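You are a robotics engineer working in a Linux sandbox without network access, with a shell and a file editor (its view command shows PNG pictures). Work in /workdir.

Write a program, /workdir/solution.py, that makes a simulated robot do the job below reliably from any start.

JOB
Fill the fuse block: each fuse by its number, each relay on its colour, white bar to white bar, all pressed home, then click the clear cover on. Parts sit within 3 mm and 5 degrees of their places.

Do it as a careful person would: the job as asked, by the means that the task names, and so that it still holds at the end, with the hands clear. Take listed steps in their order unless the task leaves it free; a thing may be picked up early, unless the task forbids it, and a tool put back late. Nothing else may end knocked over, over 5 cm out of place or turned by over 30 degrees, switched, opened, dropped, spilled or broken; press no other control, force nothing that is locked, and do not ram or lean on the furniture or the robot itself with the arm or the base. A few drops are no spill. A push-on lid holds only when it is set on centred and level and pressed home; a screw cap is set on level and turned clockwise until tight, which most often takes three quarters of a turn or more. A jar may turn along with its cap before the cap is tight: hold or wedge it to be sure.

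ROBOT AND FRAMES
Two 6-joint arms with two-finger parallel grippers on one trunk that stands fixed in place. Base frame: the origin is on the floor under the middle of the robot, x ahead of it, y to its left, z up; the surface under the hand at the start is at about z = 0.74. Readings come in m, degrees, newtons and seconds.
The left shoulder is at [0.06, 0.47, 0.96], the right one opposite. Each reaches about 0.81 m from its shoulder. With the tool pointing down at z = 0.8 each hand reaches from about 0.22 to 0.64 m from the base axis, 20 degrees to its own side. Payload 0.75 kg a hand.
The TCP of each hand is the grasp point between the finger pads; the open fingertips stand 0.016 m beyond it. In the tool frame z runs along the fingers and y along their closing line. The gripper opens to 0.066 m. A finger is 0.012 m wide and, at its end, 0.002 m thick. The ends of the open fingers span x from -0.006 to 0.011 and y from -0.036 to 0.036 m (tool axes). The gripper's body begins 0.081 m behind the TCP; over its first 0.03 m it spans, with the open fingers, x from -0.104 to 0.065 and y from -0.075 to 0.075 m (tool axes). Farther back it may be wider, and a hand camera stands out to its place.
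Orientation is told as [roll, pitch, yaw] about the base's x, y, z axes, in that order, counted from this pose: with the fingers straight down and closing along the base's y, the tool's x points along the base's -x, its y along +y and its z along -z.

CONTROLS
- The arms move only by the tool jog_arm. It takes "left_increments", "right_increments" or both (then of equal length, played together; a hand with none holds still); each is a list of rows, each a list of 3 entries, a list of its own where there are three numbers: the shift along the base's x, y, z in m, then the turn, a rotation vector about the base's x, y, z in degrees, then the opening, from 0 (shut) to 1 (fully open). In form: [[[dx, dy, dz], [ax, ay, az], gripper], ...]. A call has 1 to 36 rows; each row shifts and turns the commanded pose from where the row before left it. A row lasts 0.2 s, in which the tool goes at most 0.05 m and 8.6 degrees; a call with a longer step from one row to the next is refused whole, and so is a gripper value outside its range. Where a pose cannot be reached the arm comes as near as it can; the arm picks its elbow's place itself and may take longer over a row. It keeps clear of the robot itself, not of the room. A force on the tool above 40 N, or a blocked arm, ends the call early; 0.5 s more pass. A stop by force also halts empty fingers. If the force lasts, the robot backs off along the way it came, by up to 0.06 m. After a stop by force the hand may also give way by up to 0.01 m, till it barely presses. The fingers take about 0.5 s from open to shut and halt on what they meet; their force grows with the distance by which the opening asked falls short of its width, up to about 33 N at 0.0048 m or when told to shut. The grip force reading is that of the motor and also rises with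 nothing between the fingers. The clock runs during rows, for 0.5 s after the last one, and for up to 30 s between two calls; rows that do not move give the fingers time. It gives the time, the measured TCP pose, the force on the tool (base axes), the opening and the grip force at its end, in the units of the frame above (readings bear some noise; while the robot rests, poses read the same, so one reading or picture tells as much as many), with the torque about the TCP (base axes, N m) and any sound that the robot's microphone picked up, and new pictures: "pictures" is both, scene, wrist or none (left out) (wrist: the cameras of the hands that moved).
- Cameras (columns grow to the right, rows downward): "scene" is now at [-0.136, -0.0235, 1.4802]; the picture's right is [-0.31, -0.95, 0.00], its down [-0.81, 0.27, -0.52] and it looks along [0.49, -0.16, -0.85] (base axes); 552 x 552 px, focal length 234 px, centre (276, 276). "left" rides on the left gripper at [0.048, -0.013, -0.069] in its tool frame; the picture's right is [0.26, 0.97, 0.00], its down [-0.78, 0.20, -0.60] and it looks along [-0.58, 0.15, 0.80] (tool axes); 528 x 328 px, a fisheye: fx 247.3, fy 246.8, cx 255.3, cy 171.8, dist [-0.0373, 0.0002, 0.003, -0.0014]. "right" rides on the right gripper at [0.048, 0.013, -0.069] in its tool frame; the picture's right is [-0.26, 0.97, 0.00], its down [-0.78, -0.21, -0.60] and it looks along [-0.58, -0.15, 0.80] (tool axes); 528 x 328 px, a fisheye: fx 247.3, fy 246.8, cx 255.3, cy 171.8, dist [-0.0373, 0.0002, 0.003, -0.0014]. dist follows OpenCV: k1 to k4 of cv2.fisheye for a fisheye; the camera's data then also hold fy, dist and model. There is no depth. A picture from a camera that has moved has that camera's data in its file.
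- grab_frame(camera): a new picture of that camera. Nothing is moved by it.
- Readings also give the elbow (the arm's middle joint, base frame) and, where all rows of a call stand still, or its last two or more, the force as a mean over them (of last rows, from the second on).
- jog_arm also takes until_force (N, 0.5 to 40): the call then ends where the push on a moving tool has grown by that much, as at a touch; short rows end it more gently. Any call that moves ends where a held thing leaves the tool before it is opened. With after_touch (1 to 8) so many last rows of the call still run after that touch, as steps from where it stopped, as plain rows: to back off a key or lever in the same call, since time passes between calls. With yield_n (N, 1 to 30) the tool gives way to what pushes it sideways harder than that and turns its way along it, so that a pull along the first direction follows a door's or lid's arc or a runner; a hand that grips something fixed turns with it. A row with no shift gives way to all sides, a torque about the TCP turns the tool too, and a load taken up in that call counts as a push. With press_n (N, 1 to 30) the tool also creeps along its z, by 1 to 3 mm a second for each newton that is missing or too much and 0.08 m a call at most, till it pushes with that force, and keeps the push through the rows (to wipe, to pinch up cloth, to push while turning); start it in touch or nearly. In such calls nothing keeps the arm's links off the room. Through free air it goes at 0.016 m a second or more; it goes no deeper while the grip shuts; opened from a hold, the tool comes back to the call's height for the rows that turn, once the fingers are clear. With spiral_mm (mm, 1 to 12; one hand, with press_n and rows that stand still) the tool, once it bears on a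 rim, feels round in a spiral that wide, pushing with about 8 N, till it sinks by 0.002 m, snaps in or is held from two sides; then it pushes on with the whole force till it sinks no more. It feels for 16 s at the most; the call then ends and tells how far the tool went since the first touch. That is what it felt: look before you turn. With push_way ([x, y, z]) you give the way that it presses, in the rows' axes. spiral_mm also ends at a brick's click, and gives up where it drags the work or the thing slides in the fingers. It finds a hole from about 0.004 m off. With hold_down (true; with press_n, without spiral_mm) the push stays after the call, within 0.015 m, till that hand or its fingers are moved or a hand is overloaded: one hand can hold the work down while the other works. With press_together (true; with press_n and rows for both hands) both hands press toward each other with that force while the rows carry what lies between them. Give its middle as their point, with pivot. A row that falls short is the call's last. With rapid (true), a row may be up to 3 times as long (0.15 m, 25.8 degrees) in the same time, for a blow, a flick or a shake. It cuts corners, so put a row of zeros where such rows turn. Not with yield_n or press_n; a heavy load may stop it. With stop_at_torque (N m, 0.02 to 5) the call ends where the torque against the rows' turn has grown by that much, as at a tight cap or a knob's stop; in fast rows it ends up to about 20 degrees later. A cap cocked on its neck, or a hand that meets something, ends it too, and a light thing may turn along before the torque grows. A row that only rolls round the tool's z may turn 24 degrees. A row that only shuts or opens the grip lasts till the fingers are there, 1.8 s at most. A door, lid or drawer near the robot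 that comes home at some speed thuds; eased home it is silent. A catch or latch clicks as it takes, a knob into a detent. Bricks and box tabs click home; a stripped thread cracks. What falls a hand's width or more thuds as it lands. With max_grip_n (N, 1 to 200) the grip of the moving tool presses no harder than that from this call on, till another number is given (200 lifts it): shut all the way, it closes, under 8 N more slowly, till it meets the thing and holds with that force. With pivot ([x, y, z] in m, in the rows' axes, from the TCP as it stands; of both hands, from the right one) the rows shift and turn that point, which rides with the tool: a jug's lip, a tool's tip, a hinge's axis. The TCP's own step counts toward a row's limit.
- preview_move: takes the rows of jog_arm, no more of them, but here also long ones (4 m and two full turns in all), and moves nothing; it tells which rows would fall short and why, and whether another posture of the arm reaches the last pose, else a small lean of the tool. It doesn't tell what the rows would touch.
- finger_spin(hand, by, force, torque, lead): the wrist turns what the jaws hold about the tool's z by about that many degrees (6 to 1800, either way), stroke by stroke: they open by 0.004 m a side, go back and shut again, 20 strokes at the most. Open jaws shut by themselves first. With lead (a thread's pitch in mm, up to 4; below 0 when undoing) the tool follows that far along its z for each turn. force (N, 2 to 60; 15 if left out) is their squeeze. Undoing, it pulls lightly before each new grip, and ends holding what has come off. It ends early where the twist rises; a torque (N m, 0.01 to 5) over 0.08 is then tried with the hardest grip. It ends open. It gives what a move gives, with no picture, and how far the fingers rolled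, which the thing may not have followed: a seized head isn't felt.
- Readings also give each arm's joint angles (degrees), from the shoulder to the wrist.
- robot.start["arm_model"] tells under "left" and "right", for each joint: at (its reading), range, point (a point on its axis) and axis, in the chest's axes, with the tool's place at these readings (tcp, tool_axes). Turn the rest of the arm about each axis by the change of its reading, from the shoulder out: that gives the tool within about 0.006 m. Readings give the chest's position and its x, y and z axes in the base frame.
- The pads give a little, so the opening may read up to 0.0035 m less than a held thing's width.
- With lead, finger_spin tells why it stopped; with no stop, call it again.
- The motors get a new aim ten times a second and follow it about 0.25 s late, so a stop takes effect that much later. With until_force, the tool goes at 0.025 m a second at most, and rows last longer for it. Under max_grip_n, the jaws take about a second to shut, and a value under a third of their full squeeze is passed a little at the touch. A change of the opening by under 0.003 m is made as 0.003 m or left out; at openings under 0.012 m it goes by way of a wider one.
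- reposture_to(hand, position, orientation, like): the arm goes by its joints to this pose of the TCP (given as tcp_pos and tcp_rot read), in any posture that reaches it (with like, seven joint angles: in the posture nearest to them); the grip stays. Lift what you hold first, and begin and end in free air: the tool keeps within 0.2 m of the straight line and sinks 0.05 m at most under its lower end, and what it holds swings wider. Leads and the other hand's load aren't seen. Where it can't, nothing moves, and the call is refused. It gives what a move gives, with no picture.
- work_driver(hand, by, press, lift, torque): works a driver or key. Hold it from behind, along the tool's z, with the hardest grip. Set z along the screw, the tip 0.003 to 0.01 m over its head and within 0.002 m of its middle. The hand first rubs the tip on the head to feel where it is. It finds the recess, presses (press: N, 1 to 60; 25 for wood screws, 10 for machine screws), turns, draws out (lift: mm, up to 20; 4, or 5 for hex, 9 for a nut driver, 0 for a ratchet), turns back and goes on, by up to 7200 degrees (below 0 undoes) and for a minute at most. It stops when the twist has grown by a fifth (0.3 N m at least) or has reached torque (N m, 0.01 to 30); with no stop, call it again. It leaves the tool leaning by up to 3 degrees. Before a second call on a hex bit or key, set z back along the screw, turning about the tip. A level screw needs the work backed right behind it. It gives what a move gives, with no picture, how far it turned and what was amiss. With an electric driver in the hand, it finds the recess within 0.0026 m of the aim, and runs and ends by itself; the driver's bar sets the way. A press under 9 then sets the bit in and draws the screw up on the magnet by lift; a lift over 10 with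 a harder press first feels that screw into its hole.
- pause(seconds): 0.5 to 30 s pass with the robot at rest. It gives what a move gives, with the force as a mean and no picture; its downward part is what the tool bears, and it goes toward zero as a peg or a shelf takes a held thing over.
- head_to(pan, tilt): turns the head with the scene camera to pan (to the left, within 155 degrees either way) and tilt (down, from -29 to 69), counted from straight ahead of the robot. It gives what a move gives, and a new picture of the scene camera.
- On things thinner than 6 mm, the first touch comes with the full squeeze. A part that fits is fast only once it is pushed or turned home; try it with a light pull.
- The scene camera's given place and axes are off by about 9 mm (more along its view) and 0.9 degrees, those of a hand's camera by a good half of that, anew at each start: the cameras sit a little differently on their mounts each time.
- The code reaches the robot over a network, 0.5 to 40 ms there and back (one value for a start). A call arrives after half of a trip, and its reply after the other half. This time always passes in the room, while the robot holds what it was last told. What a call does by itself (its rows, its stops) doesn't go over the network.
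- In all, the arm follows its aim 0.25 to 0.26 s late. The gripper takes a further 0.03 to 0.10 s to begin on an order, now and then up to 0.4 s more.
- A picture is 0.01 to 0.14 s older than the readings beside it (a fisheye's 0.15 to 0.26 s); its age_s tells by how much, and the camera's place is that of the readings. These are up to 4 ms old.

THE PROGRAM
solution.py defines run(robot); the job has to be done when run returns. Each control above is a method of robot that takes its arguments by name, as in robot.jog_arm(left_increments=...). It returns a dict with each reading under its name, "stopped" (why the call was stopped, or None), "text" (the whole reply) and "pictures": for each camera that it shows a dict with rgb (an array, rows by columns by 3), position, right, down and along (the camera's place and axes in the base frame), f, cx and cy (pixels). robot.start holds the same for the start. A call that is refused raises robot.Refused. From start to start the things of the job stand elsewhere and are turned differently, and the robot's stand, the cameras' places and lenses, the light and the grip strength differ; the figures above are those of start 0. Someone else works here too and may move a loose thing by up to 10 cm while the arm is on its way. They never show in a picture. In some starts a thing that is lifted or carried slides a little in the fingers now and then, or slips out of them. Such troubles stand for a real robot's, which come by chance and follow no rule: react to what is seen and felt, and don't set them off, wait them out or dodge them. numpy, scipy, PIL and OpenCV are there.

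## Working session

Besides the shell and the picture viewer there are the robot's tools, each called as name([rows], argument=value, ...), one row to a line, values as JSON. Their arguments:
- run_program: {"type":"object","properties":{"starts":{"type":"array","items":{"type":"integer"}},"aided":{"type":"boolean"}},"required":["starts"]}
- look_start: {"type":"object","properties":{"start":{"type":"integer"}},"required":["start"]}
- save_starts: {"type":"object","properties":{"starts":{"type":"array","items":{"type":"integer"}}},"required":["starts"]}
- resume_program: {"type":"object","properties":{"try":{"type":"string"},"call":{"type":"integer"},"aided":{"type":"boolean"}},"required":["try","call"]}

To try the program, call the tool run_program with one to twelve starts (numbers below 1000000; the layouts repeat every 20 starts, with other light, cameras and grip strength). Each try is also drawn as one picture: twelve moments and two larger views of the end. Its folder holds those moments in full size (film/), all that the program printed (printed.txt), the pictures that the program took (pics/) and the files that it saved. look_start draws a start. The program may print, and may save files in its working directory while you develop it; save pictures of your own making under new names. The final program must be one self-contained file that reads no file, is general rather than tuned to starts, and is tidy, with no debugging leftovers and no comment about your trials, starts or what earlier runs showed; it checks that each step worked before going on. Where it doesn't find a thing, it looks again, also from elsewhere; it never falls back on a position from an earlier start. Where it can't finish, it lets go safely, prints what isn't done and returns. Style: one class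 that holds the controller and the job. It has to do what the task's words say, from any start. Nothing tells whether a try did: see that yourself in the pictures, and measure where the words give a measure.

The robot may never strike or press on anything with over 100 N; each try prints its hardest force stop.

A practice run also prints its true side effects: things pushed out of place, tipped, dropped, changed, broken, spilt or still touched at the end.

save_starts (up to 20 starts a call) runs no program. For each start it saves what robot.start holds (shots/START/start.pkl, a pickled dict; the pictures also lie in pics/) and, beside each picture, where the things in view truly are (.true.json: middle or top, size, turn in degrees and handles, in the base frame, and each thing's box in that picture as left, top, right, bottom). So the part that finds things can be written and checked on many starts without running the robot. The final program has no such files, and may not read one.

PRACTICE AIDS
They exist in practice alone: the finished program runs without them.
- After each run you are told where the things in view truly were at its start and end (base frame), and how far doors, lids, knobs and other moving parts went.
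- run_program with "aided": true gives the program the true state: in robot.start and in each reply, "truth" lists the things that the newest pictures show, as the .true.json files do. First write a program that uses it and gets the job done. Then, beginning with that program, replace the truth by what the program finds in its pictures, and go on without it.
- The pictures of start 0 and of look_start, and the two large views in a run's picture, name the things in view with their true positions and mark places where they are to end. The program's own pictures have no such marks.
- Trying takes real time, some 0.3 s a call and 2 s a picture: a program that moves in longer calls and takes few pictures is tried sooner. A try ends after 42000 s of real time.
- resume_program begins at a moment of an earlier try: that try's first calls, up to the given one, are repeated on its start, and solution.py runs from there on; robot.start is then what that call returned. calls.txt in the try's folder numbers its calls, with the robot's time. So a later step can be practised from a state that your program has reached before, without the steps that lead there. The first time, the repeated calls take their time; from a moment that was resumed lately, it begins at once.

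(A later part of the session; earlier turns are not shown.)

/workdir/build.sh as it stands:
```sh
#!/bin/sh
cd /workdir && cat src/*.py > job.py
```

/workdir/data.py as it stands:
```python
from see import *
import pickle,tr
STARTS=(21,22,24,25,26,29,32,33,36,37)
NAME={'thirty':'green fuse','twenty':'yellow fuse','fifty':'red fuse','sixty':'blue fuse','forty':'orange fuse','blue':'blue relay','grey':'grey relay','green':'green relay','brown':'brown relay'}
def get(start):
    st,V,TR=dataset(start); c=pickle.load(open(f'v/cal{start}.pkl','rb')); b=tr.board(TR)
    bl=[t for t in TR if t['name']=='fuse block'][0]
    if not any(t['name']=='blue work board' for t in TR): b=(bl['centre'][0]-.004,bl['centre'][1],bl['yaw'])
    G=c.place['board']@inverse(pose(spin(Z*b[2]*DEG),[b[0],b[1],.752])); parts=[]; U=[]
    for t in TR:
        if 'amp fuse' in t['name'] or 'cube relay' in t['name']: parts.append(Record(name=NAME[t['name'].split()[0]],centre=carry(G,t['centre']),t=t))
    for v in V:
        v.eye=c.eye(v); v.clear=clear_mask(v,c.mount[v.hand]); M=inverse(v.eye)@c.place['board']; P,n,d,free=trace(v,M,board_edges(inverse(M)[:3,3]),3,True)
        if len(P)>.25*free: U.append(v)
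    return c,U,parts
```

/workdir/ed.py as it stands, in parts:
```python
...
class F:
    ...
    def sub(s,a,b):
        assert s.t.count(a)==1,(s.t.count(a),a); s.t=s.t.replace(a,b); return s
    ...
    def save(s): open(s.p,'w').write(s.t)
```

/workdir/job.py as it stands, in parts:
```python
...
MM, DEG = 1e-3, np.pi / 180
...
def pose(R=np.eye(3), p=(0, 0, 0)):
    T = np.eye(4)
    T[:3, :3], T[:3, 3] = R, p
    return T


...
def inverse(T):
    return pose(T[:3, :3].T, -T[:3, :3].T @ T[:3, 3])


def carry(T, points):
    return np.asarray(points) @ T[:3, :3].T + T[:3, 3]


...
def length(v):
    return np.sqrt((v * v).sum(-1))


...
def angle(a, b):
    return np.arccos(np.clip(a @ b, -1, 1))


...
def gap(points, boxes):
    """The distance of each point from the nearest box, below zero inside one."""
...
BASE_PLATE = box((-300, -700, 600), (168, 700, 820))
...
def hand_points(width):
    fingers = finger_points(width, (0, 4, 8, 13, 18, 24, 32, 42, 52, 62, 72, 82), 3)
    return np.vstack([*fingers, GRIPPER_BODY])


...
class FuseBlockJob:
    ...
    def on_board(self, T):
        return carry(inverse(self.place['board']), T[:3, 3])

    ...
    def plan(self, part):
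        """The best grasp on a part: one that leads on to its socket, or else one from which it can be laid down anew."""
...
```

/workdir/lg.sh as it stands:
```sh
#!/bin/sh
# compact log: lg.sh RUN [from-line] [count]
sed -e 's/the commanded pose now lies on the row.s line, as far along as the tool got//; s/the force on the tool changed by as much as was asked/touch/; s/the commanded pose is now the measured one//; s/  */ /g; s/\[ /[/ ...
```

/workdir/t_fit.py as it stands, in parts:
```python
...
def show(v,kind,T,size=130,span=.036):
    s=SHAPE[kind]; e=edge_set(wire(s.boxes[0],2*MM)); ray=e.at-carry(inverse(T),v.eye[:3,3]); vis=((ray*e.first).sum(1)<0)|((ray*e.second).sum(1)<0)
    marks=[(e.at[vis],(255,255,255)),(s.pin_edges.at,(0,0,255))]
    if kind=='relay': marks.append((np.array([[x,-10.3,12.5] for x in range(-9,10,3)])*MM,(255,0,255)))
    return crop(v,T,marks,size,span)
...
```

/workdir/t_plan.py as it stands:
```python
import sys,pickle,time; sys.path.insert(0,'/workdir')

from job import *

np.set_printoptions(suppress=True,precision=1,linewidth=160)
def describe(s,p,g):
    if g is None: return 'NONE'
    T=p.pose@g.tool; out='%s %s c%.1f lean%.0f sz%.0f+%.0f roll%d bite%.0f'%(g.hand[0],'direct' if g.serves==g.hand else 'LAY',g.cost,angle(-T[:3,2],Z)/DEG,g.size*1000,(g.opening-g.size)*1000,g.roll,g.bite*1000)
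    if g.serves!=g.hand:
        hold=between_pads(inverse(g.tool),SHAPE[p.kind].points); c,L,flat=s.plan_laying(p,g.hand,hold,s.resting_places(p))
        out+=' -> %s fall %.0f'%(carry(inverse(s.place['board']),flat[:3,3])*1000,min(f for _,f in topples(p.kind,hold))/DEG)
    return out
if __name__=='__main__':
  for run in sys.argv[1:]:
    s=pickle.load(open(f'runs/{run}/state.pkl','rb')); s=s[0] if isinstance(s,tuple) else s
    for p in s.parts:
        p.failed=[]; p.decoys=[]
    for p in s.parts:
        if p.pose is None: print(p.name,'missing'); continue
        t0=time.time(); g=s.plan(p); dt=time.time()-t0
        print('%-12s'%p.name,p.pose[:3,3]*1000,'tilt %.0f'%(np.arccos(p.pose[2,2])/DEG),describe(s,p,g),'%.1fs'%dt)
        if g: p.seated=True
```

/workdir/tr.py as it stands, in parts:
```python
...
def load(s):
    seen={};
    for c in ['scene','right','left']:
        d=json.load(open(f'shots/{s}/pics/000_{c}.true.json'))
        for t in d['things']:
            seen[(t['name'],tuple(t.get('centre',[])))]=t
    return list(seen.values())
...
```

```bash
cd /workdir; python3 - <<'E'
from tr import *
import numpy as np, collections, json, glob, pickle, trial
D=collections.defaultdict(dict)
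for d in sorted(glob.glob('runs/02[238]_start*')):
    s=int(d.split('start')[1])%20
    fs=sorted(glob.glob(d+'/finds/*.pkl'))
    T={}
    for f in fs[::-1]:
        try: truth=pickle.load(open(f,'rb'))[3]
        except Exception as e: continue
        for t in truth: T[t['name']]=t
    for t in load(s): T[t['name']]=t
    if 'blue work board' not in T: print('no board',d); continue
    b=T['blue work board']; a=np.radians(b['yaw']); R=np.array([[np.cos(a),np.sin(a)],[-np.sin(a),np.cos(a)]])
    for n,t in T.items():
        if 'fuse' in n or 'relay' in n or 'work board' in n: continue
        c=np.array(t.get('centre') or t.get('top')); D[n][s]=[*(R@(c[:2]-b['centre'][:2])),c[2],*(t.get('size') or [0,0,0]),((t.get('yaw') or 0)-b['yaw'])]
for n,v in D.items():
    v=np.array(list(v.values())); print('%-32s n%2d'%(n[:32],len(v)),np.round(np.median(v[:,:6],0)*1000).astype(int),'spread',np.round(np.ptp(v[:,:2],axis=0)*1000).astype(int),'yaw %.0f'%np.median(v[:,6]))
print({k:np.round(np.array(v[:2])*1000).astype(int).tolist() for k,v in D['scrap basin'].items()})
E
```

```text
no board runs/022_start81
no board runs/023_start101
no board runs/028_start121
sponge                           n19 [-242  178  756    0    0    0] spread [44 20] yaw 90
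spliced wire with shrink sleeve  n19 [-127  185  743  140    6    6] spread [45 18] yaw 14
red test probe                   n17 [211 160 745 110  10  10] spread [44 23] yaw 0
scrap basin                      n19 [-409  307  791  290  283  103] spread [49 25] yaw 0
dead capacitor                   n19 [-369  317  762   25   25   36] spread [49 23] yaw 0
black test probe                 n16 [211 185 745 110  10  10] spread [45 23] yaw 0
lithium cell                     n19 [ -6 164 749  65  18  18] spread [63 67] yaw 12
multimeter knob                  n17 [ 99 201 776   0   0   0] spread [45 20] yaw 90
multimeter                       n 6 [102 219 754  82 136  28] spread [46 19] yaw 0
usb hub                          n13 [-633  174  749   84   40   18] spread [44 33] yaw 0
memory stick                     n 5 [-661  190  775   18    8   54] spread [36 35] yaw -1
scrap circuit board              n 6 [-427  328  749   60   42   10] spread [43 58] yaw 24
old heat sink                    n10 [-421  265  752   40   30   17] spread [48 23] yaw -15
{6: [-424, 308], 12: [-376, 316], 16: [-403, 298], 2: [-418, 311], 3: [-407, 318], 4: [-416, 307], 5: [-420, 300], 8: [-410, 305], 11: [-376, 316], 14: [-400, 297], 15: [-414, 318], 17: [-416, 314], 19: [-400, 297], 0: [-409, 320], 7: [-389, 296], 9: [-424, 296], 10: [-400, 297], 13: [-418, 300], 18: [-409, 317]}
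```

```bash
cd /workdir; cat t_pl.py | head -30; python3 - <<'E'
import pickle,trial,numpy as np
from job import *
np.set_printoptions(precision=0,suppress=True,linewidth=150)
s=pickle.load(open('runs/028_start127/st_0630.pkl','rb')) if False else None
import glob
print([f[-8:-4] for f in sorted(glob.glob('runs/028_start127/st_06*'))])
s=pickle.load(open(sorted(glob.glob('runs/028_start127/st_063*'))[0],'rb'))
p=[p for p in s.parts if p.name=='green relay'][0]
h,T=p.failed[-1]
P=carry(inverse(s.place['board'])@T,hand_points(.041))/MM
r=length(P[:,:2]-[-389,296]); 
for k in np.argsort(r)[:400]:
    if P[k,2]<115 and r[k]<165: print(P[k],'r %.0f'%r[k],hand_points(.041)[k]/MM)
E
```

```text
import pickle,sys,time,trial
from job import *
from t_plan import describe
for st,num in (('023_start101/st_0034.pkl',0),('023_start101/st_0055.pkl',0),('023_start101/st_0550.pkl',0)):
    import glob; fs=sorted(glob.glob('runs/'+st[:12]+'/st_*.pkl')); f=min(fs,key=lambda x:abs(int(x[-8:-4])-int(st[-8:-4])))
    s=pickle.load(open(f,'rb')); s.bad_places=[]; p=s.parts[num]; p.failed=[]; t=time.time()
    g=FuseBlockJob.plan(s,p); print(f,np.round(p.pose[:3,3]/MM),describe(s,p,g)); d=s.plan_drag(p); print('  drag',d and (d[0],np.round(d[1][:3,2],2),np.round(d[2]/MM)),'%.1fs'%(time.time()-t))
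['0609', '0633', '0654', '0661', '0683']
[-371.  261.  100.] r 40 [-104.  -40. -134.]
[-368.  256.   86.] r 46 [-104.  -40. -118.]
[-365.  250.   71.] r 52 [-104.  -40. -102.]
[-391.  244.  102.] r 52 [-104.  -13. -134.]
[-388.  239.   88.] r 57 [-104.  -13. -118.]
[-357.  245.  109.] r 60 [ -81.  -40. -134.]
[-385.  233.   73.] r 63 [-104.  -13. -102.]
[-354.  240.   94.] r 67 [ -81.  -40. -118.]
[-377.  228.  111.] r 69 [ -81.  -13. -134.]
[-412.  227.  104.] r 73 [-104.   13. -134.]
[-350.  234.   80.] r 73 [ -81.  -40. -102.]
[-374.  223.   96.] r 75 [ -81.  -13. -118.]
[-409.  222.   90.] r 77 [-104.   13. -118.]
[-371.  217.   82.] r 81 [ -81.  -13. -102.]
[-405.  216.   75.] r 82 [-104.   13. -102.]
[-397.  211.  113.] r 85 [ -81.   13. -134.]
[-339.  224.  103.] r 88 [ -58.  -40. -118.]
[-394.  206.   98.] r 91 [ -81.   13. -118.]
[-336.  218.   88.] r 94 [ -58.  -40. -102.]
[-360.  207.  105.] r 94 [ -58.  -13. -118.]
[-391.  200.   84.] r 96 [ -81.   13. -102.]
[-432.  210.  106.] r 96 [-104.   40. -134.]
[-429.  205.   92.] r 100 [-104.   40. -118.]
[-357.  201.   90.] r 100 [ -58.  -13. -102.]
[-426.  199.   77.] r 104 [-104.   40. -102.]
[-380.  190.  107.] r 107 [ -58.   13. -118.]
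[-325.  208.  112.] r 109 [ -35.  -40. -118.]
[-415.  189.  100.] r 110 [ -81.   40. -118.]
[-377.  184.   92.] r 112 [ -58.   13. -102.]
[-335.  196.  107.] r 114 [ -35.  -25. -111.]
[-346.  191.  114.] r 114 [ -35.  -13. -118.]
[-297.  228.  103.] r 114 [ -35.  -75. -111.]
[-322.  202.   97.] r 115 [ -35.  -40. -102.]
[-412.  183.   86.] r 115 [ -81.   40. -102.]
[-334.  192.   97.] r 117 [ -35.  -25. -101.]
[-295.  224.   94.] r 118 [ -35.  -75. -101.]
[-343.  185.   99.] r 120 [ -35.  -13. -102.]
[-332.  189.   88.] r 121 [-35. -25. -91.]
[-293.  221.   84.] r 122 [-35. -75. -91.]
[-401.  173.  109.] r 124 [ -58.   40. -118.]
[-291.  218.   75.] r 125 [-35. -75. -81.]
[-330.  186.   79.] r 125 [-35. -25. -81.]
[-398.  167.   94.] r 129 [ -58.   40. -102.]
[-363.  168.  101.] r 130 [ -35.   13. -102.]
[-299.  200.   64.] r 132 [-31. -59. -66.]
[-374.  164.  110.] r 133 [ -35.   25. -111.]
[-322.  181.  115.] r 133 [ -13.  -25. -111.]
[-322.  181.   66.] r 133 [-31. -29. -66.]
[-284.  213.  111.] r 134 [ -13.  -75. -111.]
[-372.  161.  101.] r 137 [ -35.   25. -101.]
[-320.  177.  106.] r 137 [ -13.  -25. -101.]
[-282.  209.  102.] r 138 [ -13.  -75. -101.]
[-298.  191.   57.] r 139 [-28. -55. -56.]
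[-370.  157.   92.] r 140 [-35.  25. -91.]
[-318.  174.   59.] r 141 [-28. -28. -56.]
[-318.  174.   96.] r 141 [-13. -25. -91.]
[-280.  206.   93.] r 141 [-13. -75. -91.]
[-368.  154.   83.] r 144 [-35.  25. -81.]
[-316.  171.   87.] r 145 [-13. -25. -81.]
[-384.  151.  103.] r 145 [ -35.   40. -102.]
[-278.  203.   83.] r 145 [-13. -75. -81.]
[-297.  182.   49.] r 146 [-24. -50. -46.]
[-315.  168.   51.] r 148 [-24. -27. -46.]
[-297.  174.   42.] r 153 [-20. -46. -36.]
[-359.  146.  109.] r 153 [ -13.   25. -101.]
[-366.  144.   71.] r 154 [-31.  29. -66.]
[-312.  161.   43.] r 156 [-20. -26. -36.]
[-307.  162.  114.] r 157 [   8.  -25. -101.]
[-357.  142.  100.] r 157 [-13.  25. -91.]
[-269.  194.  110.] r 158 [   8.  -75. -101.]
[-282.  180.   75.] r 158 [ -3. -59. -66.]
[-305.  161.   77.] r 159 [ -3. -29. -66.]
[-361.  139.   63.] r 160 [-28.  28. -56.]
[-305.  159.  104.] r 161 [  8. -25. -91.]
[-296.  165.   34.] r 161 [-17. -41. -26.]
[-355.  139.   91.] r 161 [-13.  25. -81.]
[-267.  191.  101.] r 161 [  8. -75. -91.]
[-283.  174.   66.] r 162 [ -2. -55. -56.]
[-308.  155.   35.] r 163 [-17. -25. -26.]
[-303.  157.   68.] r 164 [ -2. -28. -56.]
[-303.  156.   95.] r 164 [  8. -25. -81.]
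[-265.  188.   92.] r 165 [  8. -75. -81.]
```

```bash
cd /workdir; python3 - <<'E'
import pickle,trial,numpy as np,cv2
from job import *
s=pickle.load(open('runs/028_start127/st_0034.pkl','rb'))
views=pickle.load(open('runs/028_start127/finds/0034.pkl','rb'))[0]
print(len(views))
ims=[v.rgb[:,:,::-1] for v in views]
sel=[ims[i] for i in (0,3,4,7,10,13)]
cv2.imwrite('v/m.png',np.vstack([np.hstack(sel[:3]),np.hstack(sel[3:])]))
E
```

```text
15
```

View /workdir/v/m.png

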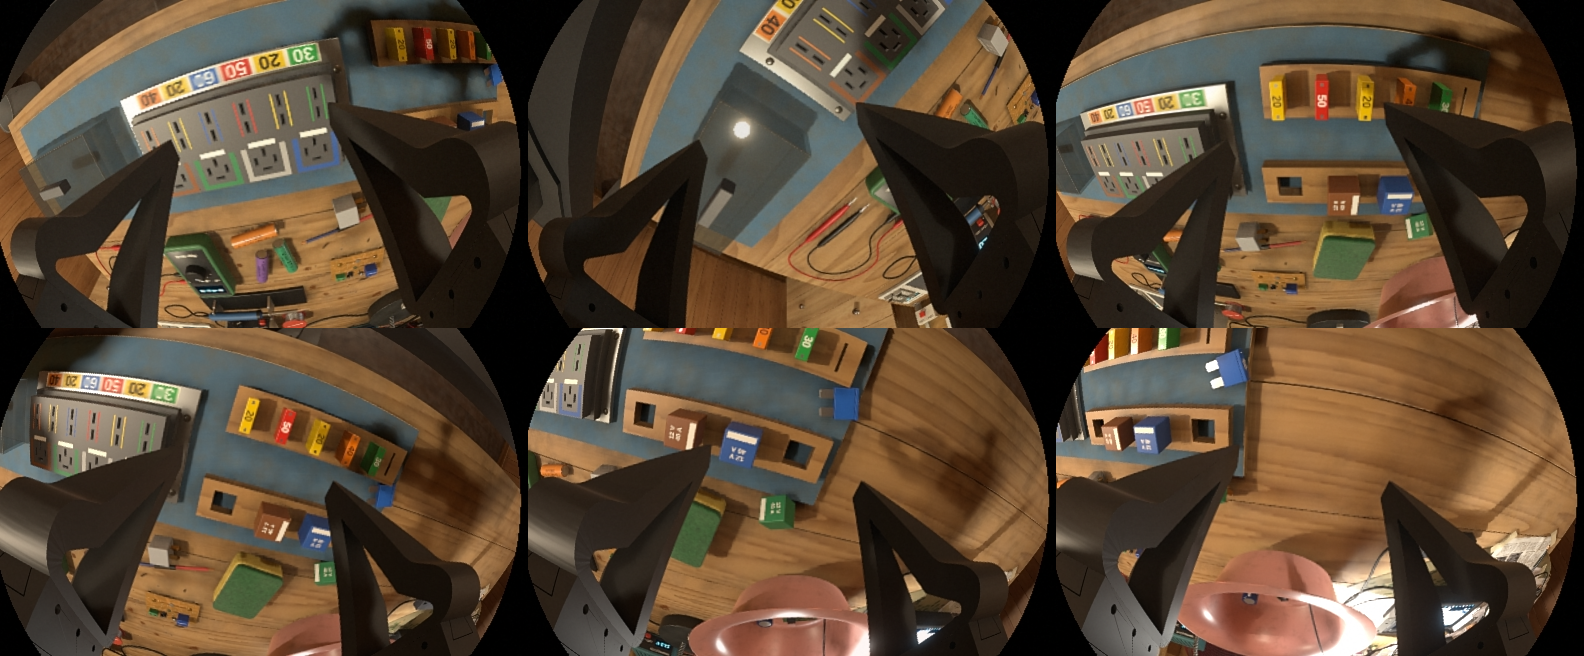

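```bash
cd /workdir; cat ed.py; cat t_plan.py | head -20; python3 - <<'E'
from ed import F
F(2).sub('''RACK_PLACES = {''','''BASIN_MIDDLE, BASIN_RADIUS, BASIN_TOP = np.array([-.405, .307]), .165, .1  # the one tall thing there, with room to spare
RACK_PLACES = {''').save()
F(5).sub('''        """How far the joints stay from their ends at a tool pose; below zero if some points meet the robot's base."""''',
'''        """How far the joints stay from their ends at a tool pose; below zero if some points meet the base or basin."""''').sub('''        both = np.array([q, q - self.offset[hand]])
        if gap(carry(T, points), [BASE_PLATE]).min() < .008 \\
''','''        both, at = np.array([q, q - self.offset[hand]]), carry(inverse(self.place['board']) @ T, points)
        under_rim = BASIN_TOP - at[:, 2]
        if ((under_rim > 0) & (length(at[:, :2] - BASIN_MIDDLE) < BASIN_RADIUS - .3 * under_rim)).any() \\
                or gap(carry(T, points), [BASE_PLATE]).min() < .008 \\
''').save()
E
./build.sh; cat > t_all.py <<'E'
"""plans of all parts in all layouts, old module against new"""
import pickle,sys,glob,trial,importlib,numpy as np
import job as J
from multiprocessing import Pool
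old=importlib.import_module(sys.argv[1] if len(sys.argv)>1 else 'job_v4')
runs={}
for d in sorted(glob.glob('runs/02[238]_start*')): runs[int(d.split('start')[1])%20]=d
def d(g,p):
    return 'NONE' if g is None else '%s %s c%.1f lean%.0f sz%.0f+%.0f roll%d'%(g.hand[0],'direct' if g.serves==g.hand else 'LAY',g.cost,J.angle(-(p.pose@g.tool)[:3,2],J.Z)/J.DEG,g.size*1000,(g.opening-g.size)*1000,g.roll)
def one(l):
    f=sorted(glob.glob(runs[l]+'/st_*.pkl'))[1]; s=pickle.load(open(f,'rb')); s.bad_places=[]; out=[]
    a=object.__new__(J.FuseBlockJob); a.__dict__=vars(s); b=object.__new__(old.FuseBlockJob); b.__dict__=vars(s)
    for p in s.parts:
        if p.pose is None: out.append('%d %s not found'%(l,p.name)); continue
        p.failed=[]; x,y=d(a.plan(p),p),d(b.plan(p),p)
        if x!=y or x=='NONE': out.append('%d %s %s new %s | old %s'%(l,p.name,np.round(a.on_board(p.pose)*1000),x,y))
        p.seated=True
    return out
if __name__=='__main__':
    for o in Pool(6).imap(one,sorted(runs)): 
        for x in o: print(x)
E
nproc; time OMP_NUM_THREADS=1 python3 t_all.py
```

```text
"""dev helper: small edits of src files"""
class F:
    def __init__(s,name):
        import glob; s.p=name if str(name).endswith('.py') else glob.glob(f'/workdir/src/{name}_*.py')[0]; s.t=open(s.p).read()
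    def sub(s,a,b):
        assert s.t.count(a)==1,(s.t.count(a),a); s.t=s.t.replace(a,b); return s
    def between(s,a,b,new):
        i=s.t.index(a); j=s.t.index(b,i) if b else len(s.t); s.t=s.t[:i]+new+s.t[j:]; return s
    def save(s): open(s.p,'w').write(s.t)
import sys,pickle,time; sys.path.insert(0,'/workdir')

from job import *

np.set_printoptions(suppress=True,precision=1,linewidth=160)
def describe(s,p,g):
    if g is None: return 'NONE'
    T=p.pose@g.tool; out='%s %s c%.1f lean%.0f sz%.0f+%.0f roll%d bite%.0f'%(g.hand[0],'direct' if g.serves==g.hand else 'LAY',g.cost,angle(-T[:3,2],Z)/DEG,g.size*1000,(g.opening-g.size)*1000,g.roll,g.bite*1000)
    if g.serves!=g.hand:
        hold=between_pads(inverse(g.tool),SHAPE[p.kind].points); c,L,flat=s.plan_laying(p,g.hand,hold,s.resting_places(p))
        out+=' -> %s fall %.0f'%(carry(inverse(s.place['board']),flat[:3,3])*1000,min(f for _,f in topples(p.kind,hold))/DEG)
    return out
if __name__=='__main__':
  for run in sys.argv[1:]:
    s=pickle.load(open(f'runs/{run}/state.pkl','rb')); s=s[0] if isinstance(s,tuple) else s
    for p in s.parts:
        p.failed=[]; p.decoys=[]
    for p in s.parts:
        if p.pose is None: print(p.name,'missing'); continue
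        t0=time.time(); g=s.plan(p); dt=time.time()-t0
2
0 green relay [-392.   83.    2.] new l direct c1.3 lean0 sz28+15 roll0 | old l direct c0.3 lean0 sz28+15 roll0
1 green fuse [-363.  -68.   -8.] new NONE | old NONE
2 green fuse [-401.  109.   -8.] new l LAY c8.1 lean5 sz29+15 roll0 | old l direct c5.0 lean0 sz29+15 roll0
3 blue fuse [-414.   99.   -8.] new l LAY c11.4 lean10 sz34+15 roll0 | old l direct c5.1 lean0 sz29+15 roll0
4 blue relay [-329.  121.    7.] new l LAY c9.1 lean9 sz28+15 roll0 | old l direct c6.2 lean31 sz28+15 roll0
5 green relay [-399.   90.    2.] new l direct c3.6 lean15 sz28+13 roll-15 | old l direct c0.8 lean0 sz28+15 roll0
6 green fuse [-351.  -52.   -0.] new NONE | old NONE
7 green relay [-310.  113.    9.] new l LAY c9.7 lean17 sz28+15 roll0 | old l direct c9.0 lean32 sz28+13 roll15
13 green relay [-345.  121.    6.] new l LAY c9.3 lean22 sz28+15 roll0 | old l LAY c7.6 lean7 sz28+15 roll0
15 green relay [-398.  105.    2.] new l LAY c7.1 lean25 sz28+15 roll0 | old l direct c1.7 lean0 sz28+15 roll0
18 green relay [-333.   92.   14.] new l direct c2.9 lean0 sz28+15 roll0 | old l direct c1.6 lean0 sz28+15 roll0
19 green relay [-378.  100.    2.] new l direct c3.6 lean15 sz28+13 roll-15 | old l direct c0.9 lean0 sz28+15 roll0
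real	7m28.520s
user	14m27.602s
sys	0m0.264s
```

```bash
cd /workdir; ./lg.sh 028_start126 11 75 200
```

```text
 found green fuse [230. 142. 752.] lead 0.12 err [-2.1 -1.2 -0.2] tilt 90/87
inspect 34 t=76 green fuse
 found green fuse [231. 142. 752.] lead 0.12 err [-1.5 -2. -1.2] tilt 83/87
 plan green fuse [231. 142. 752.] lead 0.12 err [-1.5 -2. -1.2] tilt 83/87 NONE
drag 40 t=98 green fuse left
 bear 44 8 [0.1 0.3 4.4] [-0.2 0.2 0.4] F [-1. 2. 16.] 
 bear 45 8 [0.2 0.2 4.4] [-0.2 0.1 0.3] F [-1. 2. 16.] 
 bear 46 8 [-11.1 -1. 3.4] [0.3 0.8 -0.9] F [-8. 6. 15.] 
 bear 47 8 [-19. -0.2 0.9] [1.1 1.6 -1.5] F [-14. 9. 17.] 
 bear 48 8 [-28.4 -0.9 -0.9] [1.4 1.9 -2.2] F [-20. 12. 23.] 
 [49] stopped in row 3 (left hand): the force on the tool passed its limit at 40 N (the readings are from after the stop); 
 bear 49 8 [-34.6 -3.2 -4.2] [1.8 1.9 -3.1] F [3. -7. -5.] 
 bear 50 8 [-3.8 2.3 -2.3] [0.1 0.4 0.3] F [-4. 6. 3.] 
 bear 51 8 [-4.7 1.7 -0.7] [-0. 0.3 0.4] F [-6. 6. 2.] 
inspect 52 t=116 green fuse
 found green fuse [227. 143. 751.] lead 0.20 err [-2.2 -1.7 -1.2] tilt 90/88
 found green fuse [227. 143. 751.] lead 0.16 err [-2.2 -1.6 -1.1] tilt 90/88
 plan green fuse [227. 143. 751.] lead 0.16 err [-2.2 -1.6 -1.1] tilt 90/88 NONE
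drag 65 t=151 green fuse left
 bear 71 8 [-0.7 1.3 3.9] [0.6 -0.3 0.6] F [-1. -1. 13.] 
 bear 72 8 [-0.6 1.4 3.8] [0.6 -0.3 0.6] F [-3. 2. 16.] 
 bear 73 8 [-9.7 1.7 1.9] [0.9 0.2 0.1] F [-7. 4. 13.] 
 bear 74 8 [-21.1 -1.2 1.7] [1.1 0.7 -1.2] F [-17. 9. 22.] 
 [75] stopped in row 3 (left hand): the force on the tool passed its limit at 40 N (the readings are from after the stop); 
 bear 75 8 [-33.2 -4.9 1.9] [1.5 1.6 -2.2] F [1. -1. 3.] 
 [76] stopped in row 3 (left hand): the force on the tool passed its limit at 52 N (the readings are from after the stop); 
 bear 76 8 [-44.4 -7.7 2.1] [1.1 2.7 -3.5] F [1. -2. 3.] 
 [77] stopped in row 3 (left hand): the force on the tool passed its limit at 40 N (the readings are from after the stop); 
 bear 77 8 [-46.5 -5.9 -1.6] [1.4 2.1 -3.4] F [1. -3. -2.] 
 bear 78 8 [-4.6 4.5 -12.7] [-0.5 0.8 0.9] F [-5. 6. 3.] 
 plan yellow fuse [233. 10. 776.] lead 0.13 err [-1.1 -0.9 -1.1] tilt 0/0 r direct c1.2 lean0 sz8+15 roll0 bite11
pick 79 t=174 yellow fuse
 refit 82 pick sc 0.68 [0.4 0. -0.] [0. -0.2 -1.1] err [-1.1 -1.4 -1.1] tilt 0/0 was [-1.1 -0.9 -1.1] t 0/0
 feed 89 n4 [-0. -0.6 1.2] [-0.2 -0.1 0.1]
 take 90 [-0. -0.5 1.4] [-0.2 -0.1 0.2] w 7.9 F [0.7 -1.1 3.9]
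 feed 94 n4 [1.1 -2.1 0.3] [0.2 0.1 -0.1]
 refit 96 hold sc 0.66 [-0.1 0.5 -0.6] [-0.1 0. -0.] err [-1.5 -0.4 -1.3] tilt 0/2 was [-2. -0.5 -0.7] t 0/2
insert 96 t=199
 refit 98 hold sc 0.57 [-0.1 0.3 -0.5] [0.1 -0. -0.] err [-0.8 -0.1 -1.] tilt 0/2 was [-1.1 -0.2 -0.5] t 0/2
 block [0. 0. -0.1] [0. -0. 0.] share 0.69
 refit 100 hold sc 0.64 [-0. 0.1 -0.1] [0. -0. -0.] err [0.2 0.4 -1.1] tilt 0/2 was [0.1 0.3 -1.] t 0/2
 block [-0. -0.1 -0.] [0. -0. 0.] share 0.71
 feed 102 n2 [-1.1 -0.5 0.1] [-0.1 -0.2 -0.1]
 bear 109 6 [-0.2 -0.5 10.1] [0.1 -0. -0.1] F [2. 3. 6.] 
 bear 110 11 [1. -0.5 7.5] [0.3 -0.2 -0.2] F [4. 5. 9.] 
 bear 111 14 [0.6 -0.5 4.9] [0.1 -0. -0.3] F [3. 3. 10.] 
 bear 112 18 [0.7 -0.6 3.3] [0.2 -0. -0.4] F [0. 0. 15.] 
 bear 113 23 [0.7 -0.5 0.7] [0.1 0. -0.3] F [3. 4. 18.] 
 bear 114 28 [0.9 0.1 -1.1] [0.1 0. -0.4] F [3. 3. 28.] CLICK
 bear 115 20 [1. 0.5 -1.3] [0.2 0. -0.3] F [4. 4. 25.] 
 bear 116 0 [0.9 0.6 -1.2] [0.3 0. -0.3] F [3. 3. 6.] 
 plan red fuse [233. -21. 776.] lead 0.21 err [-1.1 0.2 -1.1] tilt 0/0 r direct c1.2 lean0 sz8+15 roll0 bite11
pick 118 t=224 red fuse
 refit 120 pick sc 0.70 [0.3 -0.3 0.] [0. -0.2 -0.9] err [-1.4 -0.1 -1.1] tilt 0/0 was [-1.1 0.2 -1.1] t 0/0
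 feed 129 n5 [-0.9 0.7 -1.] [-0.3 -0.1 0.]
 take 130 [-0.8 0.4 -0.4] [-0.2 -0.1 0.] w 7.9 F [-0.3 -0.5 5.6]
 feed 133 n3 [0.7 0.1 -0.1] [0. 0.2 0.]
 refit 135 hold sc 0.68 [0.2 0.6 -0.3] [-0. -0. 0.1] err [-1.4 -0.3 -1.] tilt 0/1 was [-2. -0.1 -0.7] t 0/1
insert 135 t=241
 refit 137 hold sc 0.56 [0. 0.2 -0.3] [0.1 -0. 0.] err [-0.6 0.3 -1.4] tilt 1/1 was [-0.8 0.4 -1.1] t 0/1
 block [-0.2 -0.1 0.] [0. -0. -0.] share 0.75
 refit 139 hold sc 0.64 [-0. 0.1 -0.3] [0. -0. -0.] err [-0.3 -0.8 -1.2] tilt 0/1 was [-0.4 -0.8 -0.9] t 0/1
 block [0. -0.1 0.] [0. 0. 0.1] share 0.71
 feed 141 n2 [0.2 0. -0.7] [-0.2 0.1 -0.1]
 bear 143 6 [-0.2 -0.9 10.6] [-0.1 0.2 0.2] F [0. 0. 4.] 
 bear 144 11 [-0. -0.8 10.3] [-0.1 0.2 0.2] F [-3. -3. 14.] 
 bear 145 6 3.5 [0.6 -1. 7.] [0.1 0.3 -0.5] F [3. 3. 2.] 
 bear 146 14 [0.6 -1.1 4.6] [-0.1 0.2 -0.3] F [3. 2. 13.] 
 bear 147 18 [0.8 -1.1 3.1] [-0.1 0.1 -0.3] F [1. 2. 20.] 
 bear 148 23 [0.9 -0.8 -0.9] [-0.1 0.1 -0.3] F [5. 6. 18.] CLICK
 bear 149 20 [0.9 -0.4 -1.] [0.1 0. -0.1] F [3. 4. 25.] 
 bear 150 0 [0.8 -0.3 -0.9] [0.1 0.1 -0.1] F [-4. -3. 2.] 
inspect 152 t=269 blue fuse
 found blue fuse [241. 245. 742.] lead 0.44 err [-2.1 -0.9 -2.] tilt 86/88
 plan blue fuse [241. 245. 742.] lead 0.44 err [-2.1 -0.9 -2.] tilt 86/88 l LAY c12.1 lean24 sz29+9 roll0 bite8
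```

```bash
cd /workdir; cat > t_all2.py <<'E'
import pickle,sys,glob,trial,importlib,numpy as np
import job as J, job_v4 as old
from t_all import runs,d
B={6: [-424, 308], 12: [-376, 316], 16: [-403, 298], 2: [-418, 311], 3: [-407, 318], 4: [-416, 307], 5: [-420, 300], 8: [-410, 305], 11: [-376, 316], 14: [-400, 297], 15: [-414, 318], 17: [-416, 314], 19: [-400, 297], 0: [-409, 320], 7: [-389, 296], 9: [-424, 296], 10: [-400, 297], 13: [-418, 300], 18: [-409, 317]}
def pen(s,p,g,l):
    if g is None: return ''
    P=J.carry(J.inverse(s.place['board'])@p.pose@g.tool,J.hand_points(g.opening))*1000
    r=J.length(P[:,:2]-B[l]); dz=P[:,2]-91; dr=r-(145+.3*np.minimum(dz,0))
    c=np.where((dz>0)&(dr>0),np.hypot(dz,dr),np.maximum(dz,dr)); k=c.argmin()
    return 'clear %.0f at %s'%(c[k],np.round(J.hand_points(g.opening)[k]*1000))
J.BASIN_RADIUS,J.BASIN_TOP=float(sys.argv[1]),float(sys.argv[2])
def one(l):
    f=sorted(glob.glob(runs[l]+'/st_*.pkl'))[1]; s=pickle.load(open(f,'rb')); s.bad_places=[]; out=[]
    a=object.__new__(J.FuseBlockJob); a.__dict__=vars(s); b=object.__new__(old.FuseBlockJob); b.__dict__=vars(s)
    for p in s.parts:
        if p.pose is not None and a.on_board(p.pose)[0]<-.28 and a.on_board(p.pose)[1]>.07 and l in B:
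            p.failed=[]; x,y=a.plan(p),b.plan(p)
            out.append('%d %s %s new %s %s | old %s %s'%(l,p.name,np.round(a.on_board(p.pose)*1000),d(x,p),pen(s,p,x,l),d(y,p),pen(s,p,y,l)))
        p.seated=True
    return out
if __name__=='__main__':
    from multiprocessing import Pool
    for o in Pool(2).imap(one,sorted(runs)): 
        for x in o: print(x)
E
time OMP_NUM_THREADS=1 python3 t_all2.py .157 .096
```

```text
Traceback (most recent call last):
  File "/workdir/t_all2.py", line 3, in <module>
    from t_all import runs,d
  File "/workdir/t_all.py", line 5, in <module>
    old=importlib.import_module(sys.argv[1] if len(sys.argv)>1 else 'job_v4')
TypeError: the 'package' argument is required to perform a relative import for '.157'

real	0m1.239s
user	0m1.161s
sys	0m0.044s
```

```bash
cd /workdir; sed -i "s/old=importlib.import_module(sys.argv\[1\] if len(sys.argv)>1 else 'job_v4')/import job_v4 as old/" t_all.py; time OMP_NUM_THREADS=1 python3 t_all2.py .157 .096
```

```text
0 green relay [-392.   83.    2.] new l direct c0.3 lean0 sz28+15 roll0 clear 26 at [-35.  75. -81.] | old l direct c0.3 lean0 sz28+15 roll0 clear 26 at [-35.  75. -81.]
2 green fuse [-401.  109.   -8.] new l LAY c8.1 lean5 sz29+15 roll0 clear 22 at [ -58.   13. -102.] | old l direct c5.0 lean0 sz29+15 roll0 clear -3 at [ 68. -12. -76.]
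2 green relay [-312.   86.   14.] new l direct c1.1 lean0 sz28+15 roll0 clear 30 at [-35. -75. -81.] | old l direct c1.1 lean0 sz28+15 roll0 clear 30 at [-35. -75. -81.]
3 blue fuse [-414.   99.   -8.] new l LAY c11.4 lean10 sz34+15 roll0 clear 29 at [ -81.  -40. -102.] | old l direct c5.1 lean0 sz29+15 roll0 clear -5 at [-35.  75. -81.]
4 blue relay [-329.  121.    7.] new l LAY c8.6 lean4 sz28+15 roll0 clear 23 at [-31. -60. -66.] | old l direct c6.2 lean31 sz28+15 roll0 clear -34 at [ 68.  35. -76.]
5 blue relay [-356.   71.    9.] new l direct c1.2 lean31 sz28+15 roll0 clear 12 at [  68.   35. -100.] | old l direct c1.2 lean31 sz28+15 roll0 clear 12 at [  68.   35. -100.]
5 green relay [-399.   90.    2.] new l direct c3.6 lean15 sz28+13 roll-15 clear 18 at [-31.  59. -66.] | old l direct c0.8 lean0 sz28+15 roll0 clear -1 at [-31.  60. -66.]
7 green relay [-310.  113.    9.] new l LAY c9.5 lean18 sz28+15 roll0 clear -0 at [ 68.  35. -64.] | old l direct c9.0 lean32 sz28+13 roll15 clear -43 at [-104.  -40. -102.]
9 blue relay [-301.   83.   14.] new l direct c1.1 lean0 sz28+15 roll0 clear 33 at [ 30.  75. -81.] | old l direct c1.1 lean0 sz28+15 roll0 clear 33 at [ 30.  75. -81.]
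10 blue relay [-311.   90.   14.] new l direct c1.3 lean0 sz28+9 roll0 clear 16 at [-31.  57. -66.] | old l direct c1.3 lean0 sz28+9 roll0 clear 16 at [-31.  57. -66.]
11 green relay [-372.   97.    1.] new l LAY c10.3 lean35 sz28+15 roll0 clear 62 at [ 68. -35. -64.] | old l LAY c10.3 lean35 sz28+15 roll0 clear 62 at [ 68. -35. -64.]
12 green relay [-336.   91.   14.] new l direct c0.0 lean0 sz28+15 roll0 clear 38 at [-104.   40. -102.] | old l direct c0.0 lean0 sz28+15 roll0 clear 38 at [-104.   40. -102.]
13 green relay [-345.  121.    6.] new l LAY c8.3 lean17 sz28+15 roll0 clear 10 at [-31.  60. -66.] | old l LAY c7.6 lean7 sz28+15 roll0 clear -0 at [-28.  55. -56.]
15 green relay [-398.  105.    2.] new l LAY c6.7 lean15 sz28+15 roll0 clear 18 at [ 30. -75. -81.] | old l direct c1.7 lean0 sz28+15 roll0 clear 8 at [ 30. -75. -81.]
16 green relay [-323.  112.    8.] new l LAY c7.5 lean8 sz28+15 roll0 clear 25 at [-31.  30. -66.] | old l LAY c7.5 lean8 sz28+15 roll0 clear 25 at [-31.  30. -66.]
18 green relay [-333.   92.   14.] new l direct c1.6 lean0 sz28+15 roll0 clear 25 at [-35. -75. -81.] | old l direct c1.6 lean0 sz28+15 roll0 clear 25 at [-35. -75. -81.]
19 green relay [-378.  100.    2.] new l direct c3.6 lean15 sz28+13 roll-15 clear 15 at [ 25.  59. -66.] | old l direct c0.9 lean0 sz28+15 roll0 clear -6 at [ 25.  60. -66.]
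real	0m18.712s
user	0m33.027s
sys	0m0.068s
```

```bash
cd /workdir; python3 - <<'E'
from ed import F
F(2).sub('.165, .1  #','.16, .097  #').save()
E
./build.sh; grep -n "green fuse" runs/028_start126/log.txt | cut -c1-150 | tail -n +9; n=$(grep -n "^drag" runs/028_start126/log.txt | sed -n 3p | cut -d: -f1); ./lg.sh 028_start126 $n 60 130 | grep -v refit; python3 - <<'E'
import pickle,trial,numpy as np,cv2
from job import *
from t_fit import show
s=pickle.load(open('runs/028_start126/st_0052.pkl','rb')); p=s.parts[0]
s0=pickle.load(open('runs/028_start126/st_0034.pkl','rb')); T=s0.parts[0].pose
ims=[]
for f in ('0040','0065'):
    views=pickle.load(open(f'runs/028_start126/finds/{f}.pkl','rb'))[0]
    ims+=[show(v,'fuse',T,330,.07) for v in views[:3]]
cv2.imwrite('v/m.png',np.vstack([np.hstack(ims[:3]),np.hstack(ims[3:6])]))
print(np.round(inverse(s.place['board'])@T,3))
E
```

```text
28:  plan green fuse [227. 143. 751.] lead 0.16 err [-2.2 -1.6 -1.1] tilt 90/88 NONE
29:drag 65 t=151 green fuse left
299:inspect 607 t=958 green fuse
300:   found green fuse [259. 143. 751.] lead 0.20 err [-2.  -0.7 -0.3] tilt 85/85
301:  plan green fuse [259. 143. 751.] lead 0.20 err [-2.  -0.7 -0.3] tilt 85/85 l LAY c17.2 lean13 sz34+13 roll15 bite17
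302:drag 614 t=979 green fuse left
313:inspect 630 t=1005 green fuse
314:   found green fuse [263. 144. 751.] lead 0.26 err [-1.5 -1.6 -0.7] tilt 84/84
315:  plan green fuse [263. 144. 751.] lead 0.26 err [-1.5 -1.6 -0.7] tilt 84/84 l LAY c13.7 lean34 sz29+5 roll0 bite8
316:pick 636 t=1023 green fuse
321:inspect 655 t=1046 green fuse
322:   found green fuse [262. 150. 749.] lead 0.32 err [-1.9 -1.4 -1.4] tilt 89/88
323:  plan green fuse [262. 150. 749.] lead 0.32 err [-1.9 -1.4 -1.4] tilt 89/88 NONE
324:drag 661 t=1064 green fuse left
333:inspect 677 t=1088 green fuse
334:   found green fuse [262. 151. 744.] lead 0.36 err [-1.7 -1.3  0.3] tilt 90/88
335:  plan green fuse [262. 151. 744.] lead 0.36 err [-1.7 -1.3  0.3] tilt 90/88 NONE
336:drag 683 t=1105 green fuse left
345:inspect 696 t=1128 green fuse
346:   found green fuse [292. 168. 744.] lead 0.53 err [-1.6 -0.5  0.2] tilt 90/88
347:  plan green fuse [292. 168. 744.] lead 0.53 err [-1.6 -0.5  0.2] tilt 90/88 l direct c2.9 lean0 sz29+15 roll0 bite7
348:pick 702 t=1145 green fuse
drag 614 t=979 green fuse left
 bear 622 8 [0.4 1.6 3.7] [0.2 -0.1 -0.4] F [-1. 1. 12.] 
 bear 623 8 [0.4 1.8 3.5] [0.2 -0.1 -0.4] F [-3. 4. 14.] 
 bear 624 8 [-7. 0. 3.4] [0.5 0.2 -0.9] F [-7. 7. 19.] 
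 bear 625 8 [-14.1 -1.8 3.3] [0.6 0.7 -1.7] F [-12. 7. 20.] 
 bear 626 8 [-19.2 1.8 -0.5] [1.6 1.5 -2.] F [-14. 6. 17.] 
 bear 627 8 [-26.1 -0.4 -0.7] [1.6 1.9 -2.7] F [-21. 13. 27.] 
 [628] stopped in row 3 (left hand): the force on the tool passed its limit at 40 N (the readings are from after the stop); 
 bear 628 8 [-33.6 -2.3 -0.5] [1.8 2.3 -3.2] F [3. -3. 2.] 
 [629] stopped in row 3 (left hand): the force on the tool passed its limit at 50 N (the readings are from after the stop); 
 bear 629 8 [-37.4 -2.8 -0.6] [0.7 1.2 -3.3] F [0. 2. 3.] 
inspect 630 t=1005 green fuse
 found green fuse [263. 144. 751.] lead 0.26 err [-1.5 -1.6 -0.7] tilt 84/84
 plan green fuse [263. 144. 751.] lead 0.26 err [-1.5 -1.6 -0.7] tilt 84/84 l LAY c13.7 lean34 sz29+5 roll0 bite8
pick 636 t=1023 green fuse
 feed 649 n4 [-2.7 -2.2 -2.6] [0.4 -0.6 -0.1]
 take 652 [2.4 4.3 -45.3] [-0.6 0.5 0.2] w 33.9 F [4.8 -3.4 -7.]
!! 652 RuntimeError('the fingers did not shut on the right thing')
inspect 655 t=1046 green fuse
 found green fuse [262. 150. 749.] lead 0.32 err [-1.9 -1.4 -1.4] tilt 89/88
 plan green fuse [262. 150. 749.] lead 0.32 err [-1.9 -1.4 -1.4] tilt 89/88 NONE
drag 661 t=1064 green fuse left
 bear 669 8 [1.9 1.1 3.7] [0.1 -0.2 -0.2] F [1. 2. 19.] 
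 bear 670 8 [1.9 1.2 3.7] [-0. -0.2 -0.2] F [2. -0. 16.] 
 bear 671 8 [-2.3 -5. 3.7] [-0.6 -0.4 -0.4] F [0. -5. 14.] 
 bear 672 8 [-5.2 -3. 0.1] [-0. 0. -0.3] F [-0. -3. 7.] 
 bear 673 8 [-4.7 1.5 -6.4] [0.8 0.5 0.1] F [0. -2. 3.] 
 bear 674 8 [-4.1 0.2 -12.] [0.4 0.3 0.] F [0. -2. 4.] 
 bear 675 8 [-8. -6.7 -12.1] [0.2 0.3 -0.5] F [-5. -1. 19.] 
 bear 676 8 [-10. -9.9 -12.2] [-0.1 0.2 -0.7] F [-5. -5. 16.] 
inspect 677 t=1088 green fuse
 found green fuse [262. 151. 744.] lead 0.36 err [-1.7 -1.3 0.3] tilt 90/88
 plan green fuse [262. 151. 744.] lead 0.36 err [-1.7 -1.3 0.3] tilt 90/88 NONE
drag 683 t=1105 green fuse left
 bear 688 8 [-2. 1.3 1.4] [0.4 0.3 0.] F [-1. 2. 10.] 
 bear 689 8 [-2. 1.1 1.4] [0.4 0.3 0.] F [-1. 2. 16.] 
 bear 690 8 [-8.6 -2.8 1.3] [0.3 0.2 -0.5] F [-5. -1. 14.] 
 bear 691 8 [-9.6 -4.5 1.2] [-0.1 0.1 -0.7] F [-5. -0. 11.] 
 bear 692 8 [-10.8 -4.7 1.] [-0.2 0.1 -0.8] F [-7. 2. 12.] 
 bear 693 8 [-11.2 -5.7 1.1] [-0.2 0.1 -0.9] F [-8. 2. 12.] 
 bear 694 8 [-11.1 -6.2 1.1] [-0.3 0.1 -0.8] F [-6. 2. 12.] 
 bear 695 8 [-10.7 -5.6 1.3] [-0.3 0.1 -0.8] F [-7. 2. 12.] 
inspect 696 t=1128 green fuse
 found green fuse [292. 168. 744.] lead 0.53 err [-1.6 -0.5 0.2] tilt 90/88
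 plan green fuse [292. 168. 744.] lead 0.53 err [-1.6 -0.5 0.2] tilt 90/88 l direct c2.9 lean0 sz29+15 roll0 bite7
pick 702 t=1145 green fuse
 feed 713 n3 [-0.1 0.4 -0.2] [-0.1 0. 0.1]
 take 714 [0.2 -0.5 -0.3] [0. -0.1 -0.1] w 27.8 F [-2.6 3.9 6.6]
 feed 717 n3 [0.3 -0.1 1.3] [0. 0. -0.]
hand_over 719 t=1168
 feed 737 n4 [-0.9 1.1 0.4] [-0. -0. 0.1]
 take 738 [-2. 0.9 0.5] [-0.1 -0.2 0.3] w 7.9 F [-0.7 -4.7 2.9]
insert 741 t=1210
[[ 0.6 -0.8  0.1 -0.4]
 [-0.   0.1  1.  -0.1]
 [-0.8 -0.6  0.  -0. ]
 [ 0.   0.   0.   1. ]]
```

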